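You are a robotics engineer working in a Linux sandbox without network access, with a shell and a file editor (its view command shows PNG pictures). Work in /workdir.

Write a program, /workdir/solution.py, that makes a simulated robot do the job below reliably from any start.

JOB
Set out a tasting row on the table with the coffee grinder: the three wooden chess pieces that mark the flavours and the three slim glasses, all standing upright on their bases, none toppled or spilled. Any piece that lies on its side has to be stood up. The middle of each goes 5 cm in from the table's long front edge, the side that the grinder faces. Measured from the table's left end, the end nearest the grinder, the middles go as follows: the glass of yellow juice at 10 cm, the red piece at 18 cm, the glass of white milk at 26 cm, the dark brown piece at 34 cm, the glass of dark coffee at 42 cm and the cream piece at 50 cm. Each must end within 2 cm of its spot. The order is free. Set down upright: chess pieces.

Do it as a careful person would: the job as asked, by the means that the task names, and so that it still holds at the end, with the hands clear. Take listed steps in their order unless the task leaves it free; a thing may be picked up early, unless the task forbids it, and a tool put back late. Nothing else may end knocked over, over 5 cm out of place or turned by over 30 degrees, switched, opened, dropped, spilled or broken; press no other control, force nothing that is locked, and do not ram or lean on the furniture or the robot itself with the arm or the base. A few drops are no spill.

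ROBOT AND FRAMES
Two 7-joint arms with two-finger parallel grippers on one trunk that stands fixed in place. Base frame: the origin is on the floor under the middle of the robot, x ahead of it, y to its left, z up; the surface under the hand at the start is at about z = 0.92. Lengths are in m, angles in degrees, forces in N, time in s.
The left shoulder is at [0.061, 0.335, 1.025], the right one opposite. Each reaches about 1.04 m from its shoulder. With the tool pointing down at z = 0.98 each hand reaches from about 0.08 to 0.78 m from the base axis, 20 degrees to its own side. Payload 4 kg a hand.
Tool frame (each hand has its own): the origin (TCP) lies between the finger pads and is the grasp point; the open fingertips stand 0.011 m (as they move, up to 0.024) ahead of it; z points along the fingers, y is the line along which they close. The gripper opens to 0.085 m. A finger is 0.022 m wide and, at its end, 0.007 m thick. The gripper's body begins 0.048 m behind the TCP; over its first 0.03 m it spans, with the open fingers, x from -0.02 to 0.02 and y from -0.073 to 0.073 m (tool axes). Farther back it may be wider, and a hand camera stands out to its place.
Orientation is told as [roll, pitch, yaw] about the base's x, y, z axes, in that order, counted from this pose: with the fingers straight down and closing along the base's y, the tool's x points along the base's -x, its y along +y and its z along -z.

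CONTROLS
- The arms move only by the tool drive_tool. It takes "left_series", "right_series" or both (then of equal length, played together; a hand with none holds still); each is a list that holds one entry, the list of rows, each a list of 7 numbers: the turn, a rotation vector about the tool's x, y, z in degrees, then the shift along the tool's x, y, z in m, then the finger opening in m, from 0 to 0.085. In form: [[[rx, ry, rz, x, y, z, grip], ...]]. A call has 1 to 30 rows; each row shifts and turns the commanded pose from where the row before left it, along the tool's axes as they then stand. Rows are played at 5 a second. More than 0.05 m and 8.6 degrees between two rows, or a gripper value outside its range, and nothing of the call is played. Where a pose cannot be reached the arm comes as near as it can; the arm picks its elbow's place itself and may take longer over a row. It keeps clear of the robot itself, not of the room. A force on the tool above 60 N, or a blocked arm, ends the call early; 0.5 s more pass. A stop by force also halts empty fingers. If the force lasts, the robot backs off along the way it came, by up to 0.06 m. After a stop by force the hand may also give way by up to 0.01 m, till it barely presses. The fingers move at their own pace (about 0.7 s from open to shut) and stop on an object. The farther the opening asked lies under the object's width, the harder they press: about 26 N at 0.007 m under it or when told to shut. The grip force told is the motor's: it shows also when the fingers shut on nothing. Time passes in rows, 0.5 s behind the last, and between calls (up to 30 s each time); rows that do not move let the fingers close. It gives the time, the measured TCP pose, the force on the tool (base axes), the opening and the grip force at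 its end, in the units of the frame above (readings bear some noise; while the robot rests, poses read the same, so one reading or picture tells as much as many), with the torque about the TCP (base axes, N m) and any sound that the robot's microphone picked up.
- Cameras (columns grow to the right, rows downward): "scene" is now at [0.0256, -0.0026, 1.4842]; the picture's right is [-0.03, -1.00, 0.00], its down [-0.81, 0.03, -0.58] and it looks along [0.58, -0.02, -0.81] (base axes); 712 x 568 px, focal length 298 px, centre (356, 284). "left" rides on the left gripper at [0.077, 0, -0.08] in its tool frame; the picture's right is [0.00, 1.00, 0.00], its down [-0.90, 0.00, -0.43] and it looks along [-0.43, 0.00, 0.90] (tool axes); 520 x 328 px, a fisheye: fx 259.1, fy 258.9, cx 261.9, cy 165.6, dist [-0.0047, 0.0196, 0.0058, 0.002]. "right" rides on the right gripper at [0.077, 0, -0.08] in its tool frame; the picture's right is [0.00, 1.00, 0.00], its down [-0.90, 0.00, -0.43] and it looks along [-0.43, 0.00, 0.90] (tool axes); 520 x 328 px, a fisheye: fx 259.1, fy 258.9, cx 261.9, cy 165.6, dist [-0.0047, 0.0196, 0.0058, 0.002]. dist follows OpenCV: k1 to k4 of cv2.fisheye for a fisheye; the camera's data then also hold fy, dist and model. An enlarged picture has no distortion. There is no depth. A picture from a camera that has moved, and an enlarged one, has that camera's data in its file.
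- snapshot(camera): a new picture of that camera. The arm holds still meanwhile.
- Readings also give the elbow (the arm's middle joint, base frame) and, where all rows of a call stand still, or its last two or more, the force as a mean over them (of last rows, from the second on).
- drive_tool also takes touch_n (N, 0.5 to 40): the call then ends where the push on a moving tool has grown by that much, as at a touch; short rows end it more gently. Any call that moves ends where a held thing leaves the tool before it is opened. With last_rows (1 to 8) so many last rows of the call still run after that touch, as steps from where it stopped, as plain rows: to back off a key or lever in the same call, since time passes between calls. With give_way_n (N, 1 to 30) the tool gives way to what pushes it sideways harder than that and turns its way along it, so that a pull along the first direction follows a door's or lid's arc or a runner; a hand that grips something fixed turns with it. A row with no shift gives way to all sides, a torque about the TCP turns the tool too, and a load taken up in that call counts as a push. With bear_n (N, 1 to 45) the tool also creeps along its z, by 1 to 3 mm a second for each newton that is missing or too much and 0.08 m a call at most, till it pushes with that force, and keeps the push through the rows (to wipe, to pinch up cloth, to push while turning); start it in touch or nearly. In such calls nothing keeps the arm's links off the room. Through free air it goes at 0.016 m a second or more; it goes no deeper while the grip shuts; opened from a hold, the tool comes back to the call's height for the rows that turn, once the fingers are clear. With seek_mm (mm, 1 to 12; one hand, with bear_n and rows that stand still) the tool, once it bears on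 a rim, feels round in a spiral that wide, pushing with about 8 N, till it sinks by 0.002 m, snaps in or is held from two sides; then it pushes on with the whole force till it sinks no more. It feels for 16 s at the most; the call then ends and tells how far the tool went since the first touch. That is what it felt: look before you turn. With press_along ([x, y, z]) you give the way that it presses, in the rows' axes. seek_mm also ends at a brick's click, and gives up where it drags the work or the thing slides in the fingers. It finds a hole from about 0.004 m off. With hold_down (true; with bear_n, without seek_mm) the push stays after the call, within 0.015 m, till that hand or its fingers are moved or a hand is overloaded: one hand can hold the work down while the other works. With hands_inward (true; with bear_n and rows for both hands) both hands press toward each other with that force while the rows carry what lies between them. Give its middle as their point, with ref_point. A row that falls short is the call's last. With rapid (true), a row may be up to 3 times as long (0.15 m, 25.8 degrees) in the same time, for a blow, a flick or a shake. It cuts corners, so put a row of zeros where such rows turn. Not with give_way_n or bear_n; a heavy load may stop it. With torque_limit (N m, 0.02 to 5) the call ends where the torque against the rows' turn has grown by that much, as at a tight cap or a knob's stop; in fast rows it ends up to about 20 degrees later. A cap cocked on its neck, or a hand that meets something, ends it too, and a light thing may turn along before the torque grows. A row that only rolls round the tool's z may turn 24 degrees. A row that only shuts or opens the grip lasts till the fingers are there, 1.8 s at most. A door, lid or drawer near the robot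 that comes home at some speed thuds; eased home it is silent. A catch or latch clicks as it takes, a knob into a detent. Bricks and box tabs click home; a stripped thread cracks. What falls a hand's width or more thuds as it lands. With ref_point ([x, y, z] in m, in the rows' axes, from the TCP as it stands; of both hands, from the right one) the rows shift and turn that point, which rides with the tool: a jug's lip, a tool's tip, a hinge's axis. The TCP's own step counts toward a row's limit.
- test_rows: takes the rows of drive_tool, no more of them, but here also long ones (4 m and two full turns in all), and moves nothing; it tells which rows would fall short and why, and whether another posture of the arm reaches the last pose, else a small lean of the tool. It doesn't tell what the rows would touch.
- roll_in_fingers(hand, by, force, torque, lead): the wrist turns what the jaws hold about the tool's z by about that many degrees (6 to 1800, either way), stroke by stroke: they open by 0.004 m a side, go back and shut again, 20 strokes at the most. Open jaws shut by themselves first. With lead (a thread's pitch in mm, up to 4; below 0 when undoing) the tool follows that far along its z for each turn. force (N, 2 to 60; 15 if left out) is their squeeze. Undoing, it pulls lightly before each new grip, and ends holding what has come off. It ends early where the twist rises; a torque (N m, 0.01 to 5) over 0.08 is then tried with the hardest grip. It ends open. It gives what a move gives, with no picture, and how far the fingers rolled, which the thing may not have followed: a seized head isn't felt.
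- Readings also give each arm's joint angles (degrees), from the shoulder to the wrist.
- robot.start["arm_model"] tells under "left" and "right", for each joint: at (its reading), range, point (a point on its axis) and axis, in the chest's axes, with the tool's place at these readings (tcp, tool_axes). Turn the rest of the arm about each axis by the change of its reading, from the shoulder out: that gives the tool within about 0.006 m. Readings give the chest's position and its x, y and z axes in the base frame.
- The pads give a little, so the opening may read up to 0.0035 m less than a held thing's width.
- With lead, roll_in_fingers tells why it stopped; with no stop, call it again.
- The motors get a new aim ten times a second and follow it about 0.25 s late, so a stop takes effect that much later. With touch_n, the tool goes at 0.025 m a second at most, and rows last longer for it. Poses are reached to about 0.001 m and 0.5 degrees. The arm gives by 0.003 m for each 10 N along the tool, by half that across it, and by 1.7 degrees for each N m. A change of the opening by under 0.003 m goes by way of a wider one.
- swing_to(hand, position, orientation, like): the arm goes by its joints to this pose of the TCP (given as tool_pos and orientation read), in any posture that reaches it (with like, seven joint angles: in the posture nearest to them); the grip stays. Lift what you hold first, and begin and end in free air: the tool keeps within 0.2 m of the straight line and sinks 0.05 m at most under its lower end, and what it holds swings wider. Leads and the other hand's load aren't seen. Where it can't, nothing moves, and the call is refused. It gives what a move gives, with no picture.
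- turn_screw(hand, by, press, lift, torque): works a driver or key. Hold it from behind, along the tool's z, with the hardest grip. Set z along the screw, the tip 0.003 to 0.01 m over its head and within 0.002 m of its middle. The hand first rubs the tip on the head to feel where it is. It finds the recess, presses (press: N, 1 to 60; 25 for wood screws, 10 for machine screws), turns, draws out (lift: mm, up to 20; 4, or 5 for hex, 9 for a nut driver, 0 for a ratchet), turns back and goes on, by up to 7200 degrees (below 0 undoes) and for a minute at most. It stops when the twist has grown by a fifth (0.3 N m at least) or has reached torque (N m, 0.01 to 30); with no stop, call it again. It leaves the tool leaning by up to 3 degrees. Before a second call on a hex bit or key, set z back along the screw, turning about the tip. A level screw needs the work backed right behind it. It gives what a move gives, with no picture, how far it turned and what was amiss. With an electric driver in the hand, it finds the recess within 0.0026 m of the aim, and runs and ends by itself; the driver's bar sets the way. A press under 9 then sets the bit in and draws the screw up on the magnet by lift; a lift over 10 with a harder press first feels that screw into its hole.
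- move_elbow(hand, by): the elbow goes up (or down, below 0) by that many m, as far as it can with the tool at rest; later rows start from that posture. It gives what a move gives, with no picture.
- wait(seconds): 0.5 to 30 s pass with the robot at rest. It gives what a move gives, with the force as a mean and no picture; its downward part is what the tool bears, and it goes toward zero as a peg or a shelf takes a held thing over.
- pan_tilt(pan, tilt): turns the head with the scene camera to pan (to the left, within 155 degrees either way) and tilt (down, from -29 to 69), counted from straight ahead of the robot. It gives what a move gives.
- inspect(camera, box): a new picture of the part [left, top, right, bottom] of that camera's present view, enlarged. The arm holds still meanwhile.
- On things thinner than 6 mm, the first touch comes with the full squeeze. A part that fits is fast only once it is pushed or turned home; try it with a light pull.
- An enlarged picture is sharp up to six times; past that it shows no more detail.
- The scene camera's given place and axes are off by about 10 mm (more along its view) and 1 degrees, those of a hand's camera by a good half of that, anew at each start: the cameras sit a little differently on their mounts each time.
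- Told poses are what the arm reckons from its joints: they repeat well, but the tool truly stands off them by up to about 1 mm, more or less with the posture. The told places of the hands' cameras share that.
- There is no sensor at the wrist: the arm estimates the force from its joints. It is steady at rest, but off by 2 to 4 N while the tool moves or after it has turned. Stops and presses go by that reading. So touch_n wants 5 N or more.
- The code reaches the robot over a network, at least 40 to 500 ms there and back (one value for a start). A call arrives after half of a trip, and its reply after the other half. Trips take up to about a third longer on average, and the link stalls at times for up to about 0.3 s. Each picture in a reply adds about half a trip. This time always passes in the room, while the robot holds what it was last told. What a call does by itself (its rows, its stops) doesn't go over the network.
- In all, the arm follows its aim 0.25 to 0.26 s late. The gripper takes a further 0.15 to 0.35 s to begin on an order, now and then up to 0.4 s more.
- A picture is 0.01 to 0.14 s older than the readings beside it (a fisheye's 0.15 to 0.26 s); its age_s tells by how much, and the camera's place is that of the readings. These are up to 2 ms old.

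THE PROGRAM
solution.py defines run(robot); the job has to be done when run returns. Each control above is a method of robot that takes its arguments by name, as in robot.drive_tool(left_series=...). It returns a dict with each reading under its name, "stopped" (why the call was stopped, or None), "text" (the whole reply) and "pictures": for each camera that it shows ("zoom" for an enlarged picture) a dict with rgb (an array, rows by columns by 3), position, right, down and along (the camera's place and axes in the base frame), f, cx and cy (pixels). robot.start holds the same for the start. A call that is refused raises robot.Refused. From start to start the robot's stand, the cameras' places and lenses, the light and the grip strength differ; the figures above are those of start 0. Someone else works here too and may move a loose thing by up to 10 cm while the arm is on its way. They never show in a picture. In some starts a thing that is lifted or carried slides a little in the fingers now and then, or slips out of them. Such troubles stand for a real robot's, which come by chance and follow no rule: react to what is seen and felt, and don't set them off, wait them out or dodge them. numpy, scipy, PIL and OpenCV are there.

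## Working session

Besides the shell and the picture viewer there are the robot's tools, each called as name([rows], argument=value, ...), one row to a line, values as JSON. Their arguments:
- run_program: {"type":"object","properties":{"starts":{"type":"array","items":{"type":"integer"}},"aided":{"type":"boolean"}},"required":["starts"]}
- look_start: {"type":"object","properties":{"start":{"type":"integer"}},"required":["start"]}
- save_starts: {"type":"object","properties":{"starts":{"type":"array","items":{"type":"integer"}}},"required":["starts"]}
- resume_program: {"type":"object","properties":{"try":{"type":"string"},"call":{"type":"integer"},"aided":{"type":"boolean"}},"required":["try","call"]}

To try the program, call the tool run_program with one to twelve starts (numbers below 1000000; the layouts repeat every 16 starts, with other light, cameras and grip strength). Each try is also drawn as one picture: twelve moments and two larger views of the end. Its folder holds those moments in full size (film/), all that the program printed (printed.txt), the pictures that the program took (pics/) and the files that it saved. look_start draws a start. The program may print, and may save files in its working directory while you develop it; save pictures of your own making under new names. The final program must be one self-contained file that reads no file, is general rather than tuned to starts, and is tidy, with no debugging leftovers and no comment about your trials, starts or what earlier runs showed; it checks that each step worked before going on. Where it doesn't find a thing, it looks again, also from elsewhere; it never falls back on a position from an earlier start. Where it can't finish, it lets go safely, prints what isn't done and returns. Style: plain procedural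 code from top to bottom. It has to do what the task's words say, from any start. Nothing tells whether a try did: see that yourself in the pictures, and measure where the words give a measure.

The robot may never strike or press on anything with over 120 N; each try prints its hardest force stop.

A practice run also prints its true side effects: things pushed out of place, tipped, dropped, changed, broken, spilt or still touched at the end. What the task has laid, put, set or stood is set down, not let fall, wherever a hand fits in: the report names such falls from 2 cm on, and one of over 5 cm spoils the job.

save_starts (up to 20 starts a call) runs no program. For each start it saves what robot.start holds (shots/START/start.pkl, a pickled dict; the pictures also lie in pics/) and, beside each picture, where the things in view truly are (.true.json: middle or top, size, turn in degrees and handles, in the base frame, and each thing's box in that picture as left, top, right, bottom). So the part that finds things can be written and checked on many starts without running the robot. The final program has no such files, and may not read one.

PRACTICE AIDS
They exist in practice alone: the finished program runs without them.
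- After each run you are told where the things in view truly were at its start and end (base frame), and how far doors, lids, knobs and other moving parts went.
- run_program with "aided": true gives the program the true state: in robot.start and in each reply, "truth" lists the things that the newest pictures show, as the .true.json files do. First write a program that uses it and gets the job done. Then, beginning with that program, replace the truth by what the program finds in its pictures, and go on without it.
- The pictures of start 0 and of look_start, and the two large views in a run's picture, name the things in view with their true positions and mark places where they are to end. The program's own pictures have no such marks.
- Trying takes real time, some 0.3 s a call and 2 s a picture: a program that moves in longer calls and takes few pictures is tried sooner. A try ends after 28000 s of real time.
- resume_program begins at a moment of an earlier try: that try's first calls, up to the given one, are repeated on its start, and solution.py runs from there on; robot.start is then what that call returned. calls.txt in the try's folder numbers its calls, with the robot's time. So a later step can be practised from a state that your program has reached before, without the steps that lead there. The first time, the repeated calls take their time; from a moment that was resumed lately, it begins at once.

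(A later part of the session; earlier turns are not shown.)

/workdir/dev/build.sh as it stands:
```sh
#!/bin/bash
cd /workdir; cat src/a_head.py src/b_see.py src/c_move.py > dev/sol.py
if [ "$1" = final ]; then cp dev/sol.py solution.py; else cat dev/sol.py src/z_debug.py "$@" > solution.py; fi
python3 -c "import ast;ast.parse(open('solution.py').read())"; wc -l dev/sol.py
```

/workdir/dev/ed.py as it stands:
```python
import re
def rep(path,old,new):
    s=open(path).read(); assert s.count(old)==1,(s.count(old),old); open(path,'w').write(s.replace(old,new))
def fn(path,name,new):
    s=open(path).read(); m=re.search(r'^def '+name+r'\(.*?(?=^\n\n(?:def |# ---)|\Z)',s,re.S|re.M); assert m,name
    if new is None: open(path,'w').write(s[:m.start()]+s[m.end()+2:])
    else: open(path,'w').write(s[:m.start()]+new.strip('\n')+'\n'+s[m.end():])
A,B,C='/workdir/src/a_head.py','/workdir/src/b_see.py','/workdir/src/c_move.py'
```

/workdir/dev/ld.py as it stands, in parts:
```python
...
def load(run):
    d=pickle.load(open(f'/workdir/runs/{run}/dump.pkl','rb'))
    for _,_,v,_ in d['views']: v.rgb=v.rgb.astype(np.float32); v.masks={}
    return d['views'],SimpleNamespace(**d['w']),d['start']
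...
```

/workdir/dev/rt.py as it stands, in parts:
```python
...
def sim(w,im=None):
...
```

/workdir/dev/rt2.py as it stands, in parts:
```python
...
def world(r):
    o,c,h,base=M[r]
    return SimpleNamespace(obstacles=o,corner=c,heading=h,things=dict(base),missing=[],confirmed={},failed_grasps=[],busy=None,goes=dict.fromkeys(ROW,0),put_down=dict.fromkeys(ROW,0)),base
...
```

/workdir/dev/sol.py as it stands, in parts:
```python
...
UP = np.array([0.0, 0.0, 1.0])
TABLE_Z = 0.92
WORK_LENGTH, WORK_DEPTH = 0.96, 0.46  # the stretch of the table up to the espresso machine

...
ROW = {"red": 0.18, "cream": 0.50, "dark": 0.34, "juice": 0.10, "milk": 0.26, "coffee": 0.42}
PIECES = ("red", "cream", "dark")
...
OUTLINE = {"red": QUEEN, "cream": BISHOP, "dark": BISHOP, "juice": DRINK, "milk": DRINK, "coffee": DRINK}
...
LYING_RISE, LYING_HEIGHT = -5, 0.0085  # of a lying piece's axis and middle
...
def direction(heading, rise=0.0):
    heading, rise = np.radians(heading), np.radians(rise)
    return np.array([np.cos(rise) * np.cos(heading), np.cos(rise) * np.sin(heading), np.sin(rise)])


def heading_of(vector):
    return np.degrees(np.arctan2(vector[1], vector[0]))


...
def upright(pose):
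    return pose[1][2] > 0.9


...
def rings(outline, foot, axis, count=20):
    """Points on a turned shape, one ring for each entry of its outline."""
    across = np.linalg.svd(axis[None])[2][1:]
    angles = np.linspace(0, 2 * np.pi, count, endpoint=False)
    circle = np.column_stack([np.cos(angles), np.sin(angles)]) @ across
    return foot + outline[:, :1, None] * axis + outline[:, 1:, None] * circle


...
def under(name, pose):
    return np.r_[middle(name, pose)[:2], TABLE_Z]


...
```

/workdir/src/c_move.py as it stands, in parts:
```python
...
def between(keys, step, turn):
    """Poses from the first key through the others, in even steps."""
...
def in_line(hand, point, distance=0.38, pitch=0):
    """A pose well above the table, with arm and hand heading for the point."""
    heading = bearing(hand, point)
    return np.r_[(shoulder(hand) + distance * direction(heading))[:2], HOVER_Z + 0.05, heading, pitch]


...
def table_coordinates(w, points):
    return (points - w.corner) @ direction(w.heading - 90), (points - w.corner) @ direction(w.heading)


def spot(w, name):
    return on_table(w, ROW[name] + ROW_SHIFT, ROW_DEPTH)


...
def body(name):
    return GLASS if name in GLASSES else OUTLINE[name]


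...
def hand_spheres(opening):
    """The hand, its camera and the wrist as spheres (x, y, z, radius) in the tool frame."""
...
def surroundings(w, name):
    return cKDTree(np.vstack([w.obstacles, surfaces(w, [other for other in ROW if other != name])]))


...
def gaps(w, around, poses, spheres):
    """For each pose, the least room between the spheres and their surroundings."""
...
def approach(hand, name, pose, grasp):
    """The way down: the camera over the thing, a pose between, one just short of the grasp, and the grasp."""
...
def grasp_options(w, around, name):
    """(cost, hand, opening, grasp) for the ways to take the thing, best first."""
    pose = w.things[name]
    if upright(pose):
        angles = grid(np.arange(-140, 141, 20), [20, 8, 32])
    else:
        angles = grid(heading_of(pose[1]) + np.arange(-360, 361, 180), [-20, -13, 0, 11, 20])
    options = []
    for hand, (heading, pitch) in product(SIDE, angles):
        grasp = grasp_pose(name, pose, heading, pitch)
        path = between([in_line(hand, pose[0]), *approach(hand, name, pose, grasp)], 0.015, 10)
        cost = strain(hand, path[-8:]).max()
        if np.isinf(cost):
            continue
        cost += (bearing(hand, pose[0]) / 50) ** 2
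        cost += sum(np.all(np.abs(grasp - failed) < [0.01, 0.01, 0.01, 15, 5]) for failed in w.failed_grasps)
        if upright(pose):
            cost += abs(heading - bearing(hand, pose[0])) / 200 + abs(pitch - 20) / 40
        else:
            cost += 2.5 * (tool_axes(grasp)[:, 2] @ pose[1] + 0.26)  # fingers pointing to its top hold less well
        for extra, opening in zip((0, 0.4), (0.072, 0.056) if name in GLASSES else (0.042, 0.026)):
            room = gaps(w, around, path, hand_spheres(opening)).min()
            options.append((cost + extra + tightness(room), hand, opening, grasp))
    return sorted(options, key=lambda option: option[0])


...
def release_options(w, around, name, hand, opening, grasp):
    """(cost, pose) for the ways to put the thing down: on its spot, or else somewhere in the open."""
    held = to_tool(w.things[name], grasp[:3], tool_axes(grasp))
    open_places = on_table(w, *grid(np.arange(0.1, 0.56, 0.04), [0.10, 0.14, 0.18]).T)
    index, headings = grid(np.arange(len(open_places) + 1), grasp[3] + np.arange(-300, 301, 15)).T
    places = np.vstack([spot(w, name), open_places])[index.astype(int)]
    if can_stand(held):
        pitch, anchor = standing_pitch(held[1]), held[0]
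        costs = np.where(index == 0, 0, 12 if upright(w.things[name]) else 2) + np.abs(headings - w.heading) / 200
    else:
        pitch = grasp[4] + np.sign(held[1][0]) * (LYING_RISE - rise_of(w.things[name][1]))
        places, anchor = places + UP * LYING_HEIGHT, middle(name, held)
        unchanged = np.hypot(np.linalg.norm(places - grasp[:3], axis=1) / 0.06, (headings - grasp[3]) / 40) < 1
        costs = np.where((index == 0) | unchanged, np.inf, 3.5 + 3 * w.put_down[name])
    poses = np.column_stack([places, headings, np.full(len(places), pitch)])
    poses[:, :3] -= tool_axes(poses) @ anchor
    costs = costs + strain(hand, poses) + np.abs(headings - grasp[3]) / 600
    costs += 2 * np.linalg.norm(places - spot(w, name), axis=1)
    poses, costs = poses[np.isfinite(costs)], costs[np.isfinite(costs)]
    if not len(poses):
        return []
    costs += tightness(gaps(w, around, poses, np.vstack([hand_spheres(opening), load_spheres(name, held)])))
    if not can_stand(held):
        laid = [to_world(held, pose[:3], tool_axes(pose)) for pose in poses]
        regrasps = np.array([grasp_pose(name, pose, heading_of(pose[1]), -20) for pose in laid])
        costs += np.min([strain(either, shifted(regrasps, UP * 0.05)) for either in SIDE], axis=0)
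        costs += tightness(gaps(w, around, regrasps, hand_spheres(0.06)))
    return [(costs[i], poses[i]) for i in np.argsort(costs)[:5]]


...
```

View /workdir/dev/m.png

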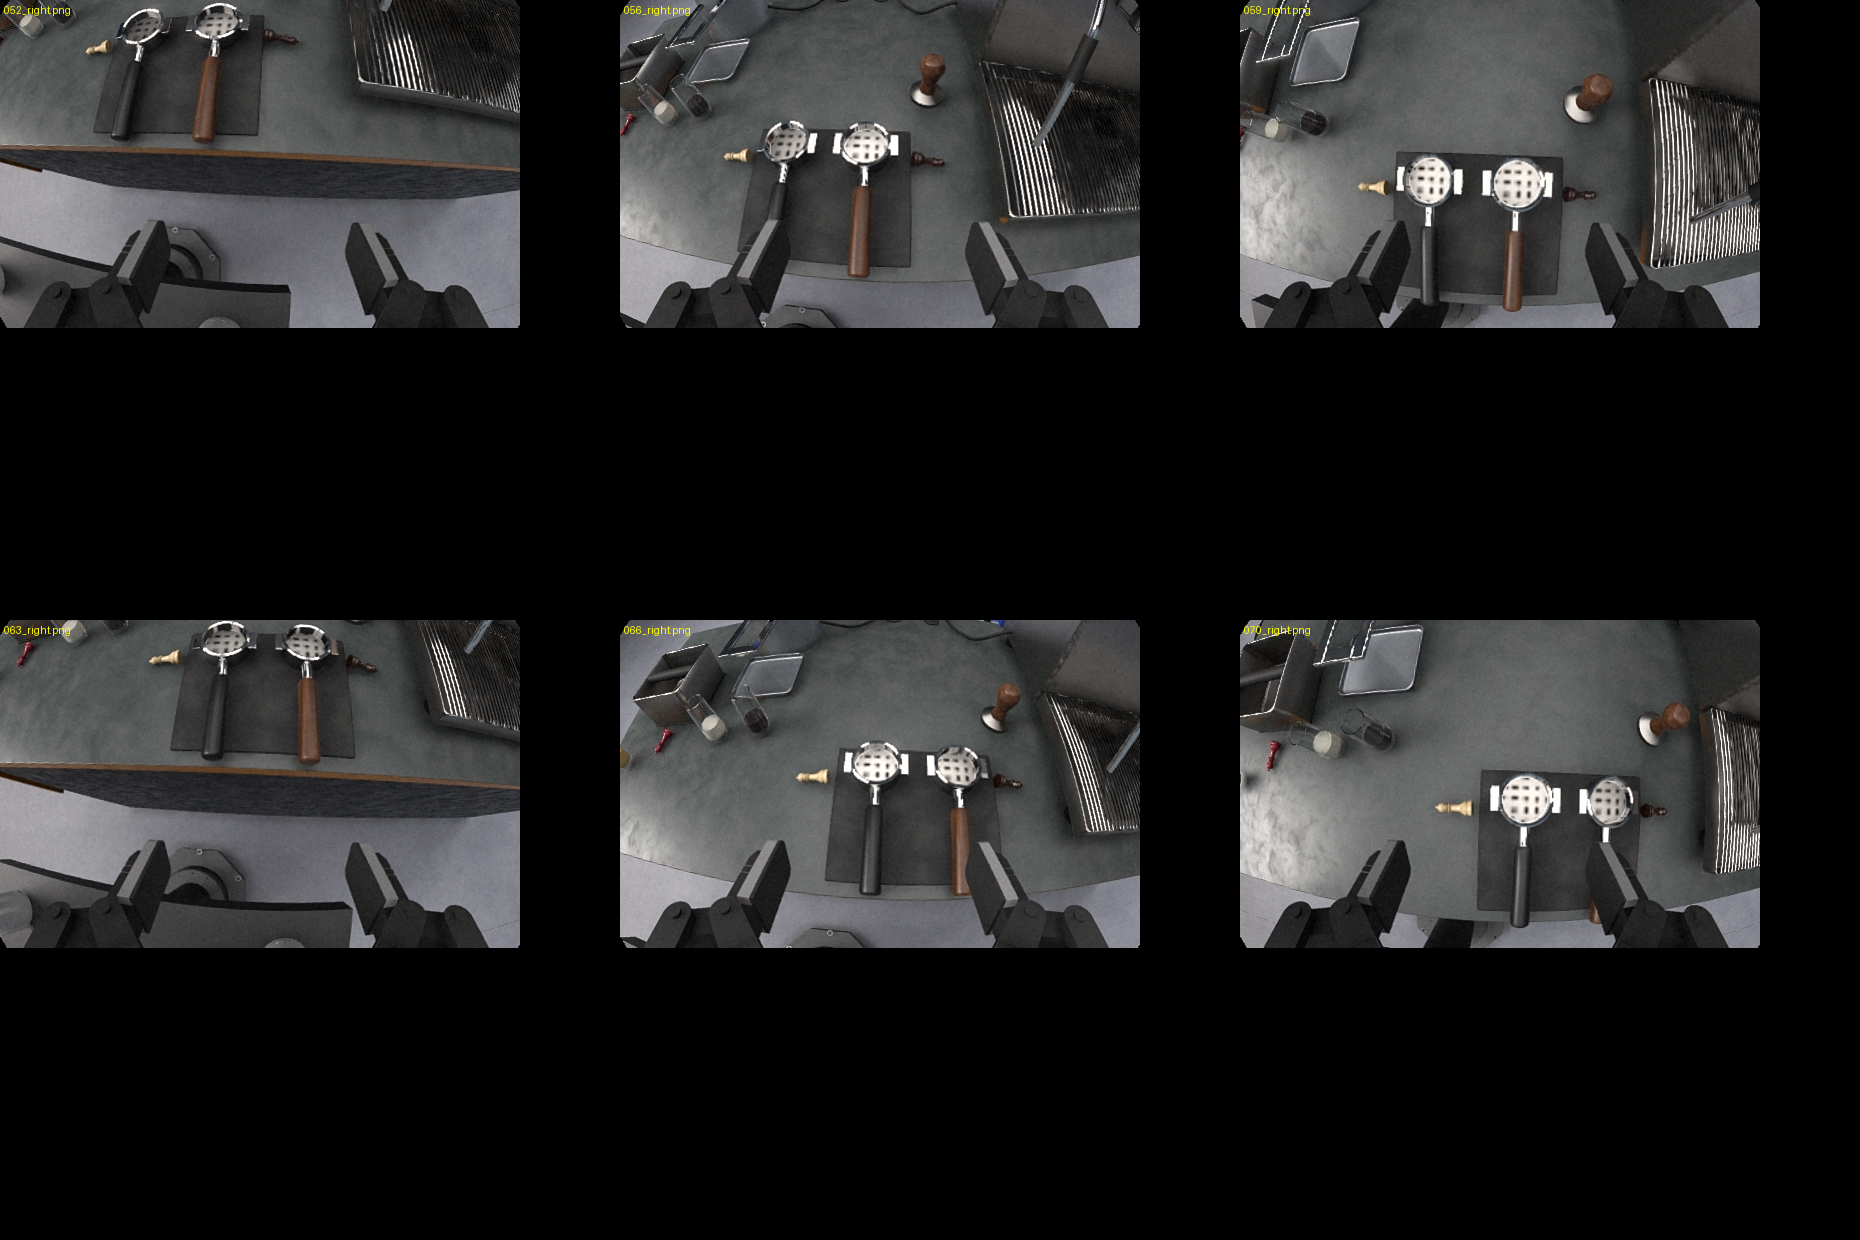

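```bash
cd /workdir/dev && python - <<'EOF'
import json,numpy as np,cv2
def ray(f,px):
    j=json.load(open('/workdir/runs/038_start409/pics/'+f+'.json'))
    K=np.array([[j['f'],0,j['cx']],[0,j['fy'],j['cy']],[0,0,1]]); u=cv2.fisheye.undistortPoints(np.float64([[px]]),K,np.array(j['dist']))[0,0]
    d=u[0]*np.array(j['right'])+u[1]*np.array(j['down'])+j['along']; return np.array(j['position']),d/np.linalg.norm(d)
R=[ray('056_right',(420,143)),ray('059_right',(452,218)),ray('063_right',(468,31)),ray('066_right',(490,149))]
A=sum(np.eye(3)-np.outer(d,d) for p,d in R); b=sum((np.eye(3)-np.outer(d,d))@p for p,d in R); print('wand tip',np.linalg.solve(A,b))
EOF
cat > rt3.py <<'EOF'
from rt2 import *
rng=np.random.default_rng(int(sys.argv[1])); mode=sys.argv[2]; runs=list(M); t0=time.time()
while time.time()-t0<float(sys.argv[3]):
    r=runs[rng.integers(len(runs))]; w,base=world(r); o=base['juice'][0]-[0.58,0.35,0]
    n='dark' if mode=='slip' else list(ROW)[rng.integers(6)]
    if mode=='slip':
        for k in('red','cream'): w.things[k]=(spot(w,k),UP)
    while True:
        if mode=='slip':
            y=rng.uniform(-0.42,-0.08); c=o+[np.interp(y,[-0.42,-0.36,-0.3,-0.2,-0.08],[0.58,0.64,0.66,0.65,0.56]),y,0.92]+direction(rng.uniform(0,360))*rng.uniform(0,0.03)
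            ax=direction(-90+rng.uniform(-50,50),-5)
        else:
            c=under(n,base[n])+direction(rng.uniform(0,360))*rng.uniform(0.04,0.1)
            ax=direction(heading_of(base[n][1])+rng.uniform(-30,30),-5) if n in PIECES else UP
        pose=(c+UP*LYING_HEIGHT-ax*OUTLINE[n][-1,0]/2,ax) if n in PIECES else (c,UP)
        P=rings(body(n),*pose).reshape(-1,3); L,D=table_coordinates(w,P)
        gap=surroundings(w,n).query(P)[0].min()
        if gap>(0.002 if mode=='slip' else 0.012) and L.min()>0.02 and D.min()>0.02 and L.max()<0.95: break
    w.things[n]=pose; t=time.time(); out=sim(w)
    show=[s for s in out if s.startswith((n,'STUCK')) or float(s.split()[0].split(':')[1][1:])>6.8 or int(s.split()[1][1:])>42]
    print(n,f'{o[0]:.2f}',np.round(table_coordinates(w,c),2),f'hd {heading_of(ax):.0f} gap {gap*1000:.0f} n{len(out)}','|'.join(show),f'{time.time()-t:.0f}s',flush=True)
EOF
(timeout 570 python rt3.py 1 slip 450 > b1.txt & timeout 570 python rt3.py 2 move 450 > b2.txt; wait); cat b1.txt; echo; cat b2.txt
```

```text
wand tip [ 0.52702163 -0.52230972  1.03443676]
dark 0.00 [0.51 0.2 ] hd -109 gap 493 n4 STUCK ['dark'] 4s
dark 0.00 [0.72 0.27] hd -85 gap 536 n4 STUCK ['dark'] 3s
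dark 0.00 [0.6  0.22] hd -61 gap 505 n4 STUCK ['dark'] 3s
dark 0.05 [0.75 0.26] hd -100 gap 563 n4 STUCK ['dark'] 3s
dark 0.05 [0.77 0.26] hd -91 gap 568 n4 STUCK ['dark'] 4s
dark 0.05 [0.52 0.2 ] hd -86 gap 490 n4 STUCK ['dark'] 4s
dark 0.05 [0.8  0.26] hd -128 gap 585 n4 STUCK ['dark'] 3s
dark 0.00 [0.66 0.26] hd -48 gap 515 n4 STUCK ['dark'] 4s
dark 0.05 [0.67 0.26] hd -76 gap 518 n4 STUCK ['dark'] 4s
dark 0.00 [0.56 0.2 ] hd -56 gap 501 n4 STUCK ['dark'] 4s
dark 0.05 [0.68 0.26] hd -58 gap 527 n4 STUCK ['dark'] 4s
dark 0.00 [0.62 0.25] hd -60 gap 507 n4 STUCK ['dark'] 4s
dark 0.05 [0.84 0.23] hd -52 gap 789 n4 STUCK ['dark'] 3s
dark 0.05 [0.69 0.27] hd -75 gap 524 n4 STUCK ['dark'] 4s
dark 0.00 [0.56 0.21] hd -76 gap 494 n4 STUCK ['dark'] 5s
dark 0.05 [0.58 0.22] hd -92 gap 494 n4 STUCK ['dark'] 4s
dark 0.05 [0.71 0.27] hd -73 gap 818 n4 STUCK ['dark'] 3s
dark 0.05 [0.56 0.2 ] hd -74 gap 501 n4 STUCK ['dark'] 4s
dark 0.00 [0.56 0.23] hd -134 gap 486 n4 STUCK ['dark'] 4s
dark 0.05 [0.56 0.22] hd -108 gap 493 n4 STUCK ['dark'] 3s
dark 0.00 [0.79 0.25] hd -114 gap 577 n4 STUCK ['dark'] 5s
dark 0.05 [0.69 0.28] hd -102 gap 528 n4 STUCK ['dark'] 4s
dark 0.05 [0.62 0.23] hd -77 gap 513 n4 STUCK ['dark'] 3s
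dark 0.05 [0.56 0.21] hd -120 gap 491 n4 STUCK ['dark'] 4s
dark 0.00 [0.77 0.26] hd -114 gap 562 n4 STUCK ['dark'] 3s
dark 0.00 [0.59 0.23] hd -102 gap 500 n4 STUCK ['dark'] 3s
dark 0.00 [0.62 0.24] hd -56 gap 509 n4 STUCK ['dark'] 4s
dark 0.05 [0.59 0.23] hd -103 gap 497 n4 STUCK ['dark'] 4s
dark 0.00 [0.77 0.25] hd -109 gap 570 n4 STUCK ['dark'] 5s
dark 0.00 [0.65 0.29] hd -61 gap 511 n4 STUCK ['dark'] 4s
dark 0.05 [0.66 0.28] hd -90 gap 513 n4 STUCK ['dark'] 4s
dark 0.00 [0.82 0.21] hd -127 gap 604 n4 STUCK ['dark'] 4s
dark 0.05 [0.56 0.22] hd -87 gap 496 n4 STUCK ['dark'] 3s
dark 0.00 [0.8  0.25] hd -110 gap 584 n4 STUCK ['dark'] 4s
dark 0.05 [0.81 0.23] hd -101 gap 597 n4 STUCK ['dark'] 4s
dark 0.00 [0.78 0.26] hd -43 gap 577 n4 STUCK ['dark'] 4s
dark 0.05 [0.62 0.24] hd -100 gap 510 n4 STUCK ['dark'] 4s
dark 0.05 [0.5  0.19] hd -64 gap 496 n4 STUCK ['dark'] 5s
dark 0.00 [0.63 0.25] hd -90 gap 501 n4 STUCK ['dark'] 3s
dark 0.05 [0.84 0.17] hd -111 gap 781 n4 STUCK ['dark'] 3s
dark 0.00 [0.67 0.27] hd -138 gap 518 n4 STUCK ['dark'] 4s
dark 0.05 [0.75 0.27] hd -55 gap 554 n4 STUCK ['dark'] 4s
dark 0.05 [0.58 0.21] hd -64 gap 500 n4 STUCK ['dark'] 3s
dark 0.00 [0.84 0.19] hd -92 gap 620 n4 STUCK ['dark'] 3s
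dark 0.05 [0.78 0.24] hd -61 gap 579 n4 STUCK ['dark'] 3s
dark 0.00 [0.66 0.27] hd -80 gap 515 n4 STUCK ['dark'] 3s
dark 0.00 [0.58 0.22] hd -44 gap 499 n4 STUCK ['dark'] 4s
dark 0.00 [0.68 0.27] hd -79 gap 522 n4 STUCK ['dark'] 4s
dark 0.05 [0.8  0.24] hd -124 gap 588 n4 STUCK ['dark'] 4s
dark 0.00 [0.51 0.19] hd -126 gap 488 n4 STUCK ['dark'] 4s
dark 0.05 [0.75 0.26] hd -123 gap 560 n4 STUCK ['dark'] 3s
dark 0.05 [0.79 0.24] hd -44 gap 588 n4 STUCK ['dark'] 3s
dark 0.00 [0.6  0.21] hd -46 gap 508 n4 STUCK ['dark'] 4s
dark 0.00 [0.84 0.2 ] hd -131 gap 612 n4 STUCK ['dark'] 5s
dark 0.05 [0.75 0.26] hd -130 gap 560 n4 STUCK ['dark'] 4s
dark 0.00 [0.61 0.22] hd -137 gap 506 n4 STUCK ['dark'] 4s
dark 0.05 [0.61 0.26] hd -138 gap 504 n4 STUCK ['dark'] 3s
dark 0.05 [0.81 0.22] hd -94 gap 593 n4 STUCK ['dark'] 4s
dark 0.05 [0.74 0.29] hd -134 gap 550 n4 STUCK ['dark'] 4s
dark 0.05 [0.82 0.24] hd -106 gap 601 n4 STUCK ['dark'] 3s
dark 0.00 [0.7  0.25] hd -98 gap 532 n4 STUCK ['dark'] 4s
dark 0.00 [0.83 0.23] hd -128 gap 607 n4 STUCK ['dark'] 5s
dark 0.00 [0.68 0.28] hd -78 gap 522 n4 STUCK ['dark'] 4s
dark 0.00 [0.86 0.21] hd -48 gap 633 n4 STUCK ['dark'] 4s
dark 0.00 [0.61 0.25] hd -133 gap 498 n4 STUCK ['dark'] 4s
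dark 0.00 [0.54 0.16] hd -105 gap 503 n4 STUCK ['dark'] 5s
dark 0.00 [0.82 0.22] hd -85 gap 605 n4 STUCK ['dark'] 4s
dark 0.00 [0.66 0.25] hd -82 gap 515 n4 STUCK ['dark'] 5s
dark 0.00 [0.7  0.27] hd -101 gap 523 n4 STUCK ['dark'] 4s
dark 0.00 [0.67 0.26] hd -100 gap 515 n4 STUCK ['dark'] 4s
dark 0.00 [0.63 0.26] hd -135 gap 502 n4 STUCK ['dark'] 4s
dark 0.00 [0.76 0.27] hd -140 gap 558 n4 STUCK ['dark'] 3s
dark 0.00 [0.83 0.21] hd -133 gap 610 n4 STUCK ['dark'] 5s
dark 0.05 [0.81 0.21] hd -59 gap 792 n4 STUCK ['dark'] 2s
dark 0.05 [0.77 0.27] hd -127 gap 566 n4 STUCK ['dark'] 3s
dark 0.00 [0.58 0.22] hd -77 gap 495 n4 STUCK ['dark'] 4s
dark 0.05 [0.77 0.24] hd -92 gap 565 n4 STUCK ['dark'] 3s
dark 0.05 [0.64 0.27] hd -112 gap 504 n4 STUCK ['dark'] 3s
dark 0.00 [0.67 0.26] hd -91 gap 516 n4 STUCK ['dark'] 3s
dark 0.05 [0.73 0.26] hd -136 gap 550 n4 STUCK ['dark'] 3s
dark 0.00 [0.85 0.22] hd -48 gap 629 n4 STUCK ['dark'] 3s
dark 0.00 [0.61 0.26] hd -96 gap 496 n4 STUCK ['dark'] 3s
dark 0.00 [0.72 0.27] hd -105 gap 540 n4 STUCK ['dark'] 4s
dark 0.05 [0.66 0.26] hd -43 gap 524 n4 STUCK ['dark'] 4s
dark 0.00 [0.54 0.2 ] hd -59 gap 499 n4 STUCK ['dark'] 5s
dark 0.05 [0.5  0.18] hd -101 gap 496 n4 STUCK ['dark'] 4s
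dark 0.00 [0.76 0.27] hd -76 gap 557 n4 STUCK ['dark'] 5s
dark 0.00 [0.72 0.28] hd -110 gap 540 n4 STUCK ['dark'] 4s
dark 0.00 [0.68 0.27] hd -45 gap 529 n4 STUCK ['dark'] 3s
dark 0.00 [0.53 0.17] hd -69 gap 500 n4 STUCK ['dark'] 3s
dark 0.00 [0.74 0.25] hd -105 gap 551 n4 STUCK ['dark'] 4s
dark 0.05 [0.5  0.19] hd -136 gap 486 n4 STUCK ['dark'] 3s
dark 0.05 [0.78 0.27] hd -53 gap 575 n4 STUCK ['dark'] 4s
dark 0.00 [0.84 0.2 ] hd -98 gap 621 n4 STUCK ['dark'] 5s
dark 0.00 [0.75 0.26] hd -101 gap 553 n4 STUCK ['dark'] 5s
dark 0.05 [0.66 0.27] hd -98 gap 516 n4 STUCK ['dark'] 3s
dark 0.05 [0.59 0.21] hd -53 gap 513 n4 STUCK ['dark'] 3s
dark 0.00 [0.78 0.26] hd -126 gap 575 n4 STUCK ['dark'] 3s
dark 0.00 [0.64 0.28] hd -84 gap 503 n4 STUCK ['dark'] 3s
dark 0.05 [0.72 0.29] hd -118 gap 537 n4 STUCK ['dark'] 3s
dark 0.05 [0.52 0.2 ] hd -109 gap 491 n4 STUCK ['dark'] 3s
dark 0.00 [0.73 0.25] hd -140 gap 551 n4 STUCK ['dark'] 4s
dark 0.00 [0.6  0.23] hd -44 gap 503 n4 STUCK ['dark'] 4s
dark 0.00 [0.79 0.26] hd -64 gap 579 n4 STUCK ['dark'] 4s
dark 0.00 [0.61 0.24] hd -77 gap 504 n4 STUCK ['dark'] 5s
dark 0.05 [0.59 0.24] hd -50 gap 503 n4 STUCK ['dark'] 4s
dark 0.00 [0.71 0.24] hd -98 gap 539 n4 STUCK ['dark'] 5s
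dark 0.00 [0.76 0.27] hd -62 gap 560 n4 STUCK ['dark'] 5s
dark 0.00 [0.78 0.24] hd -104 gap 572 n4 STUCK ['dark'] 5s
dark 0.05 [0.53 0.2 ] hd -62 gap 499 n4 STUCK ['dark'] 3s
dark 0.00 [0.53 0.22] hd -72 gap 489 n4 STUCK ['dark'] 4s
dark 0.05 [0.71 0.27] hd -65 gap 536 n4 STUCK ['dark'] 3s
dark 0.00 [0.72 0.27] hd -104 gap 539 n4 STUCK ['dark'] 3s
dark 0.00 [0.81 0.21] hd -68 gap 602 n4 STUCK ['dark'] 3s
dark 0.00 [0.62 0.22] hd -67 gap 517 n4 STUCK ['dark'] 3s
dark 0.00 [0.71 0.25] hd -53 gap 542 n4 STUCK ['dark'] 4s
dark 0.00 [0.71 0.26] hd -80 gap 535 n4 STUCK ['dark'] 4s
dark 0.00 [0.67 0.25] hd -107 gap 522 n4 STUCK ['dark'] 4s
dark 0.00 [0.59 0.24] hd -46 gap 502 n4 STUCK ['dark'] 4s

cream 0.00 [0.46 0.14] hd 66 gap 92 n7 cream:l0.7 h12 g52/316 9s
juice 0.00 [0.13 0.18] hd 0 gap 38 n7 juice:l0.0 h12 g118/278 11s
red 0.05 [0.15 0.17] hd -172 gap 40 n7 red:l0.7 h12 g41/266 10s
milk 0.00 [0.31 0.21] hd 0 gap 60 n8 milk:l0.2 h12 g118/250 35s
dark 0.00 [0.85 0.07] hd -71 gap 43 n7 dark:r5.8 h32 g14/11|dark:l0.4 h12 g49/340 19s
cream 0.00 [0.58 0.23] hd 102 gap 20 n8 cream:r2.0 h32 g18/19 27s
red 0.05 [0.27 0.2 ] hd 169 gap 43 n8 red:l3.8 h12 g81/244|red:l0.4 h12 g48/329 39s
dark 0.00 [0.85 0.09] hd -66 gap 43 n7 dark:r5.4 h22 g13/12|dark:l0.5 h12 g48/343 11s
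dark 0.05 [0.85 0.09] hd -98 gap 49 n8 dark:r5.6 h32 g12/12|dark:r0.8 h12 g52/355 25s
juice 0.00 [0.06 0.27] hd 0 gap 47 n8 juice:l0.2 h12 g118/191 34s
dark 0.05 [0.86 0.24] hd -72 gap 23 n8 dark:r23.6 h12 g9/7|dark:l1.1 h32 g17/342 27s
dark 0.05 [0.87 0.13] hd -117 gap 23 n8 dark:r6.4 h32 g15/18|dark:r0.8 h12 g53/349 29s
milk 0.00 [0.33 0.17] hd 0 gap 91 n8 milk:l0.3 h12 g118/285 29s
juice 0.05 [0.11 0.12] hd 0 gap 93 n8 juice:l0.0 h12 g118/340 11s
juice 0.05 [0.09 0.24] hd 0 gap 35 n8 juice:l0.0 h12 g118/219 36s
milk 0.00 [0.35 0.21] hd 0 gap 52 n8 milk:l0.3 h12 g118/248 27s
cream 0.05 [0.58 0.24] hd 61 gap 23 n9 cream:r5.1 h12 g23/22|cream:l0.7 h12 g54/347 28s
cream 0.00 [0.54 0.26] hd 67 gap 47 n9 cream:r5.1 h12 g22/219|cream:r0.5 h12 g51/351 31s
red 0.00 [0.19 0.2 ] hd 139 gap 53 n7 red:l0.4 h12 g47/249 13s
```

```bash
cd /workdir/dev && python - <<'EOF'
import json,numpy as np,cv2
def ray(f,px):
    j=json.load(open('/workdir/runs/038_start409/pics/'+f+'.json'))
    K=np.array([[j['f'],0,j['cx']],[0,j['fy'],j['cy']],[0,0,1]]); u=cv2.fisheye.undistortPoints(np.float64([[px]]),K,np.array(j['dist']))[0,0]
    d=u[0]*np.array(j['right'])+u[1]*np.array(j['down'])+j['along']; return np.array(j['position']),d/np.linalg.norm(d)
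R=[ray('056_right',(454,82)),ray('059_right',(505,198)),ray('066_right',(518,106))]
A=sum(np.eye(3)-np.outer(d,d) for p,d in R); b=sum((np.eye(3)-np.outer(d,d))@p for p,d in R); print('sleeve',np.linalg.solve(A,b))
EOF
sed -i "s/o=base\['juice'\]\[0\]-\[0.58,0.35,0\]/o=base['juice'][0]-[0.58,0.35,0.92]/" rt3.py
(timeout 570 python rt3.py 1 slip 240 > b1.txt & timeout 570 python rt3.py 3 slip 240 > b2.txt; wait); cat b1.txt b2.txt | sort -k3,3 | cut -c6- | head -40
```

```text
sleeve [ 0.55236646 -0.52768938  1.10641344]
0.00 [0.51 0.2 ] hd -109 gap 51 n4 dark:l1.8 h12 g39/256 22s
0.00 [0.51 0.2 ] hd -123 gap 61 n4 dark:l1.2 h12 g48/253 30s
0.05 [0.52 0.2 ] hd -86 gap 43 n4 dark:r0.6 h12 g53/268 6s
0.05 [0.53 0.17] hd -43 gap 32 n4 dark:r1.1 h12 g46/285 7s
0.00 [0.54 0.22] hd -101 gap 34 n4 dark:r0.7 h12 g25/235 7s
0.00 [0.56 0.2 ] hd -56 gap 10 n4 dark:r6.9 h12 g53/246 10s
0.00 [0.56 0.21] hd -76 gap 15 n4 dark:r3.7 h12 g25/241 8s
0.00 [0.56 0.23] hd -134 gap 18 n5 dark:r3.9 h12 g81/213|dark:l0.6 h12 g48/340 27s
0.05 [0.56 0.2 ] hd -74 gap 9 n4 dark:r7.4 h12 g22/236 6s
0.05 [0.56 0.22] hd -108 gap 13 n5 dark:r4.5 h12 g81/23|dark:l0.5 h12 g50/351 18s
0.00 [0.58 0.23] hd -132 gap 16 n5 dark:r4.3 h12 g81/24|dark:l0.6 h12 g48/341 29s
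0.05 [0.58 0.22] hd -92 gap 14 n4 dark:r6.1 h12 g23/221 6s
0.00 [0.6  0.22] hd -61 gap 10 n5 dark:r12.2 h12 g20/210|dark:l1.3 h32 g18/342 9s
0.00 [0.6  0.25] hd -75 gap 31 n4 dark:r1.4 h12 g19/211 5s
0.05 [0.6  0.23] hd -57 gap 12 n4 dark:r4.0 h12 g21/204 5s
0.00 [0.62 0.25] hd -60 gap 26 n4 dark:r1.3 h12 g22/24 6s
0.00 [0.63 0.26] hd -77 gap 37 n4 dark:r1.2 h12 g53/196 6s
0.00 [0.65 0.25] hd -97 gap 24 n4 dark:r8.5 h12 g21/175 8s
0.00 [0.66 0.26] hd -48 gap 25 n4 dark:r1.0 h12 g44/24 7s
0.00 [0.67 0.28] hd -111 gap 53 n4 dark:r0.5 h12 g24/171 10s
0.05 [0.67 0.26] hd -76 gap 31 n4 dark:r0.9 h12 g21/24 7s
0.05 [0.68 0.26] hd -58 gap 27 n5 dark:r5.0 h12 g21/24|dark:r0.8 h12 g53/349 9s
0.05 [0.69 0.27] hd -75 gap 35 n4 dark:r1.6 h12 g20/25 6s
0.05 [0.69 0.28] hd -102 gap 61 n5 dark:r3.8 h12 g20/25|dark:l0.5 h12 g49/354 27s
0.00 [0.7  0.26] hd -67 gap 29 n5 dark:r3.8 h12 g22/20|dark:l0.5 h12 g48/351 6s
0.00 [0.71 0.28] hd -69 gap 50 n5 dark:r4.0 h12 g23/179|dark:l0.5 h12 g48/351 9s
0.05 [0.71 0.27] hd -73 gap 40 n5 dark:r4.8 h12 g20/22|dark:l0.5 h12 g49/353 7s
0.00 [0.72 0.26] hd -81 gap 40 n5 dark:r4.3 h12 g23/181|dark:l0.6 h12 g51/355 8s
0.00 [0.72 0.27] hd -85 gap 53 n5 dark:r3.7 h12 g19/174|dark:l0.6 h12 g49/356 7s
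0.05 [0.75 0.26] hd -100 gap 37 n5 dark:r5.9 h12 g20/23|dark:r0.8 h12 g51/355 6s
0.05 [0.75 0.28] hd -93 gap 47 n5 dark:r4.3 h12 g20/180|dark:l0.5 h12 g50/357 8s
0.05 [0.75 0.29] hd -110 gap 51 n5 dark:r3.8 h12 g19/25|dark:l0.5 h12 g51/349 15s
0.00 [0.76 0.26] hd -65 gap 31 n5 dark:r4.0 h12 g20/23|dark:l0.5 h12 g51/351 9s
0.05 [0.76 0.25] hd -79 gap 25 n5 dark:r6.5 h12 g22/24|dark:l0.5 h12 g51/355 9s
0.05 [0.76 0.26] hd -127 gap 27 n5 dark:r5.6 h12 g20/20|dark:l0.5 h12 g52/342 24s
0.05 [0.77 0.26] hd -91 gap 37 n4 dark:r1.9 h22 g19/21 6s
0.00 [0.78 0.24] hd -135 gap 6 n4 dark:r14.9 h62 g10/19 17s
0.00 [0.79 0.25] hd -114 gap 29 n5 dark:r9.3 h22 g22/22|dark:l1.6 h32 g14/21 10s
0.05 [0.79 0.26] hd -131 gap 35 n5 dark:r13.4 h12 g20/20|dark:l1.9 h32 g13/296 17s
0.05 [0.8  0.26] hd -128 gap 30 n5 dark:r21.1 h32 g16/22|dark:l1.3 h32 g14/21 35s
```

```bash
cd /workdir/dev && grep -c . b1.txt b2.txt; cat b1.txt b2.txt | sort -k3,3 | cut -c6- | tail -n +41; python - <<'EOF'
from ed import *
rep(A,"WORK_LENGTH, WORK_DEPTH = 0.96, 0.46","WORK_LENGTH, WORK_DEPTH = 0.95, 0.46")
EOF
./build.sh final; cat > rt4.py <<'EOF'
from rt2 import *
for r in('038_start409','031_start204'):
    w,base=world(r)
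    for k in('red','cream'): w.things[k]=(spot(w,k),UP)
    A=surroundings(w,'dark')
    for c,h,o,g in [o for o in grasp_options(w,A,'dark') if o[2]>0.04][:7]:
        ro=release_options(w,A,'dark',h,o,g)
        path=between([in_line(h,base['dark'][0]),*approach(h,'dark',base['dark'],g)],0.015,10); G=gaps(w,A,path,hand_spheres(o))
        print(r,f'{c:.2f}',h,g,f'gap {G.min()*1000:.0f} at {G.argmin()}/{len(G)} end {G[-1]*1000:.0f}',ro and (round(ro[0][0],2),ro[0][1]))
EOF
python rt4.py
```

```text
b1.txt:22
b2.txt:20
0.05 [0.84 0.23] hd -52 gap 29 n5 dark:r6.2 h22 g12/12|dark:r0.7 h12 g52/342 6s
0.05 [0.85 0.2 ] hd -131 gap 40 n5 dark:r5.6 h32 g13/21|dark:r0.8 h12 g53/354 16s
1338 dev/sol.py
038_start409 1.99 right [  0.5582  -0.4226   0.9478 -88.      20.    ] gap 24 at 17/21 end 24 (np.float64(3.69), array([  0.493 ,   0.0457,   0.946 , -58.    ,  27.    ]))
038_start409 3.40 right [  0.5583  -0.4244   0.9472 -88.      11.    ] gap 5 at 17/21 end 5 (np.float64(3.66), array([  0.494 ,   0.0841,   0.9456, -58.    ,  18.    ]))
038_start409 23.07 right [  0.5583  -0.4258   0.9455 -88.       0.    ] gap -15 at 17/21 end -15 (np.float64(3.61), array([  0.4909,   0.0816,   0.9441, -88.    ,   7.    ]))
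038_start409 59.45 right [  0.5584  -0.4273   0.9474 -88.     -13.    ] gap -29 at 17/21 end -29 (np.float64(3.6), array([  0.491 ,   0.0803,   0.9461, -88.    ,  -6.    ]))
038_start409 144.07 right [  0.5584  -0.4283   0.9478 -88.     -20.    ] gap -46 at 17/21 end -46 (np.float64(0.16), array([ 0.4216,  0.0938,  0.9536,  2.    , 82.    ]))
038_start409 144.07 right [ 0.5584 -0.4283  0.9478 92.     20.    ] gap -46 at 10/23 end -46 (np.float64(3.6), array([ 0.491 ,  0.0793,  0.9467, 92.    , 13.    ]))
038_start409 144.46 right [ 0.5584 -0.427   0.9472 92.     11.    ] gap -46 at 10/23 end -12 (np.float64(3.6), array([ 0.491 ,  0.0806,  0.9459, 92.    ,  4.    ]))
031_start204 1.99 right [  0.6082  -0.4226   0.9478 -88.      20.    ] gap 23 at 20/24 end 23 (np.float64(3.75), array([  0.5435,   0.0461,   0.946 , -58.    ,  27.    ]))
031_start204 3.53 right [  0.6083  -0.4244   0.9472 -88.      11.    ] gap 4 at 20/24 end 4 (np.float64(3.71), array([  0.5445,   0.0445,   0.9456, -58.    ,  18.    ]))
031_start204 23.80 right [  0.6083  -0.4258   0.9455 -88.       0.    ] gap -16 at 20/24 end -16 (np.float64(3.67), array([  0.5434,   0.0423,   0.9441, -73.    ,   7.    ]))
031_start204 59.44 right [  0.6084  -0.4273   0.9474 -88.     -13.    ] gap -29 at 20/24 end -29 (np.float64(3.6), array([  0.5414,   0.0807,   0.9461, -88.    ,  -6.    ]))
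031_start204 144.06 right [  0.6084  -0.4283   0.9478 -88.     -20.    ] gap -46 at 20/24 end -46 (np.float64(0.16), array([ 0.4721,  0.0942,  0.9536,  2.    , 82.    ]))
031_start204 144.06 right [ 0.6084 -0.4283  0.9478 92.     20.    ] gap -46 at 11/24 end -46 (np.float64(3.6), array([ 0.5415,  0.0797,  0.9467, 92.    , 13.    ]))
031_start204 144.46 right [ 0.6084 -0.427   0.9472 92.     11.    ] gap -46 at 11/24 end -12 (np.float64(3.6), array([ 0.5414,  0.081 ,  0.9459, 92.    ,  4.    ]))
```

```bash
cd /workdir/dev && python - <<'EOF'
from ed import *
rep(C,"[-20, -13, 0, 11, 20]","[-20, -13, 0, 9, 15, 20]")
rep(C,"""        costs = np.where(index == 0, 0, 12 if upright(w.things[name]) else 2) + np.abs(headings - w.heading) / 200
""","""        off_spot = 12 + 5 * w.put_down[name] if upright(w.things[name]) else 2
        costs = np.where(index == 0, 0, off_spot) + np.abs(headings - w.heading) / 200
""")
EOF
./build.sh final; (python rt2.py 0 > b1.txt & python rt2.py 1 > b2.txt; wait); cat b1.txt b2.txt | awk '{print $1,$5,$7,"h",$9,"t",$11,"p",$13,$18}' | paste - - - ; cat t_drag.py; cat t_shuffle.py; ./build.sh
```

```text
1339 dev/sol.py
015_start44 6.3 15 h 32 t 15 p 21 19s	015_start51 6.1 15 h 32 t 13 p 18 3s	015_start55 6.1 15 h 32 t 14 p 21 3s
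016_start60 6.2 20 h 32 t 17 p 15 5s	016_start64 5.8 15 h 22 t 17 p 18 3s	016_start67 6.1 15 h 32 t 13 p 15 3s
017_start5 6.2 20 h 32 t 17 p 15 10s	017_start64 5.8 20 h 22 t 19 p 19 3s	017_start7 6.2 20 h 32 t 17 p 17 15s
025_start101 6.1 15 h 32 t 16 p 20 8s	027_start200 5.8 15 h 22 t 18 p 14 2s	027_start204 6.2 15 h 32 t 14 p 18 11s
031_start203 5.8 20 h 22 t 14 p 19 3s	031_start326 5.8 20 h 22 t 15 p 15 3s	033_start200 6.2 20 h 32 t 16 p 14 7s
035_start7 5.8 20 h 22 t 16 p 18 3s	015_start49 6.7 15 h 42 t 18 p 21 27s	015_start52 6.0 15 h 32 t 14 p 17 2s
015_start57 5.7 15 h 22 t 17 p 19 3s	016_start61 6.1 15 h 32 t 15 p 17 3s	016_start65 6.6 15 h 42 t 17 p 19 23s
017_start40 6.2 20 h 32 t 18 p 14 2s	017_start61 5.8 15 h 22 t 12 p 17 4s	017_start67 7.5 20 h 52 t 16 p 19 34s
019_start101 6.2 20 h 32 t 17 p 20 2s	025_start102 5.8 20 h 22 t 15 p 21 4s	027_start203 6.1 15 h 32 t 14 p 19 2s
031_start200 5.8 15 h 22 t 16 p 16 3s	031_start204 6.2 15 h 32 t 14 p 16 2s	033_start103 5.8 20 h 22 t 13 p 18 3s
035_start200 5.9 20 h 22 t 16 p 14 3s	038_start409 6.1 20 h 32 t 17 p 17 8s	

_g=glide; _cnt={}
_fo=follow
def follow(w,hand,name,route):
    _cnt['name']=name; _cnt['k']=0; _cnt[name]=_cnt.get(name,0)+1
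    try: _fo(w,hand,name,route)
    finally: _cnt['name']=None
def glide(w,hand,keys,**k):
    n=_cnt.get('name')
    if n in GLASSES and _cnt[n]<=2:
        _cnt['k']+=1
        if _cnt['k']==2+_cnt[n]:
            _log('FORCED slide'); set_grip(w,hand,0.042); w.robot.wait(seconds=1); set_grip(w,hand,0)
            keys=[shifted(p,-UP*0.001) for p in keys]
    return _g(w,hand,keys,**k)
_mt=move_thing; _ro=release_options
def move_thing(w,name,plan):
    global release_options
    if not hasattr(w,'rng'): w.rng=np.random.default_rng(int(abs(w.corner[0])*1e9)%100000); w.todo=list(w.rng.permutation(list(ROW)))
    if w.todo and w.goes[name]==1:
        n=name if name in w.todo and w.rng.random()<0.6 else w.todo[0]
        w.todo.remove(n); withdraw(w); belief=dict(w.things); pd=dict(w.put_down)
        for _ in range(30):
            d=direction(w.rng.uniform(0,360))*w.rng.uniform(0.05,0.1); yaw=w.rng.uniform(-30,30)
            P=surfaces(w,[n])+d; L,D=table_coordinates(w,P)
            if surroundings(w,n).query(P)[0].min()<0.012 or min(L.min(),D.min())<0.03: continue
            def release_options(w,around,name,hand,opening,grasp):
                r=(grasp+np.r_[d,yaw,0])[None]
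                return [((strain(hand,r)+tightness(gaps(w,around,r,hand_spheres(opening))))[0],r[0])]
            p=choose_plan(w,n,plans_for(w,n),6); release_options=_ro
            if p:
                _log('SHUFFLE',n,d)
                try: _mt(w,n,p)
                except Trouble: pass
                withdraw(w); _log('SHUFFLED'); break
        w.things=belief; w.put_down=pd; bring_out(w,plan.hand,w.things[name][0])
    return _mt(w,name,plan)
1339 dev/sol.py
```

```bash
cd /workdir && cat > dev/t_dark.py <<'EOF'

_nd=not_done
def not_done(w): return [n for n in _nd(w) if n=='dark']
EOF
dev/build.sh dev/t_dark.py
```

```text
1339 dev/sol.py
```

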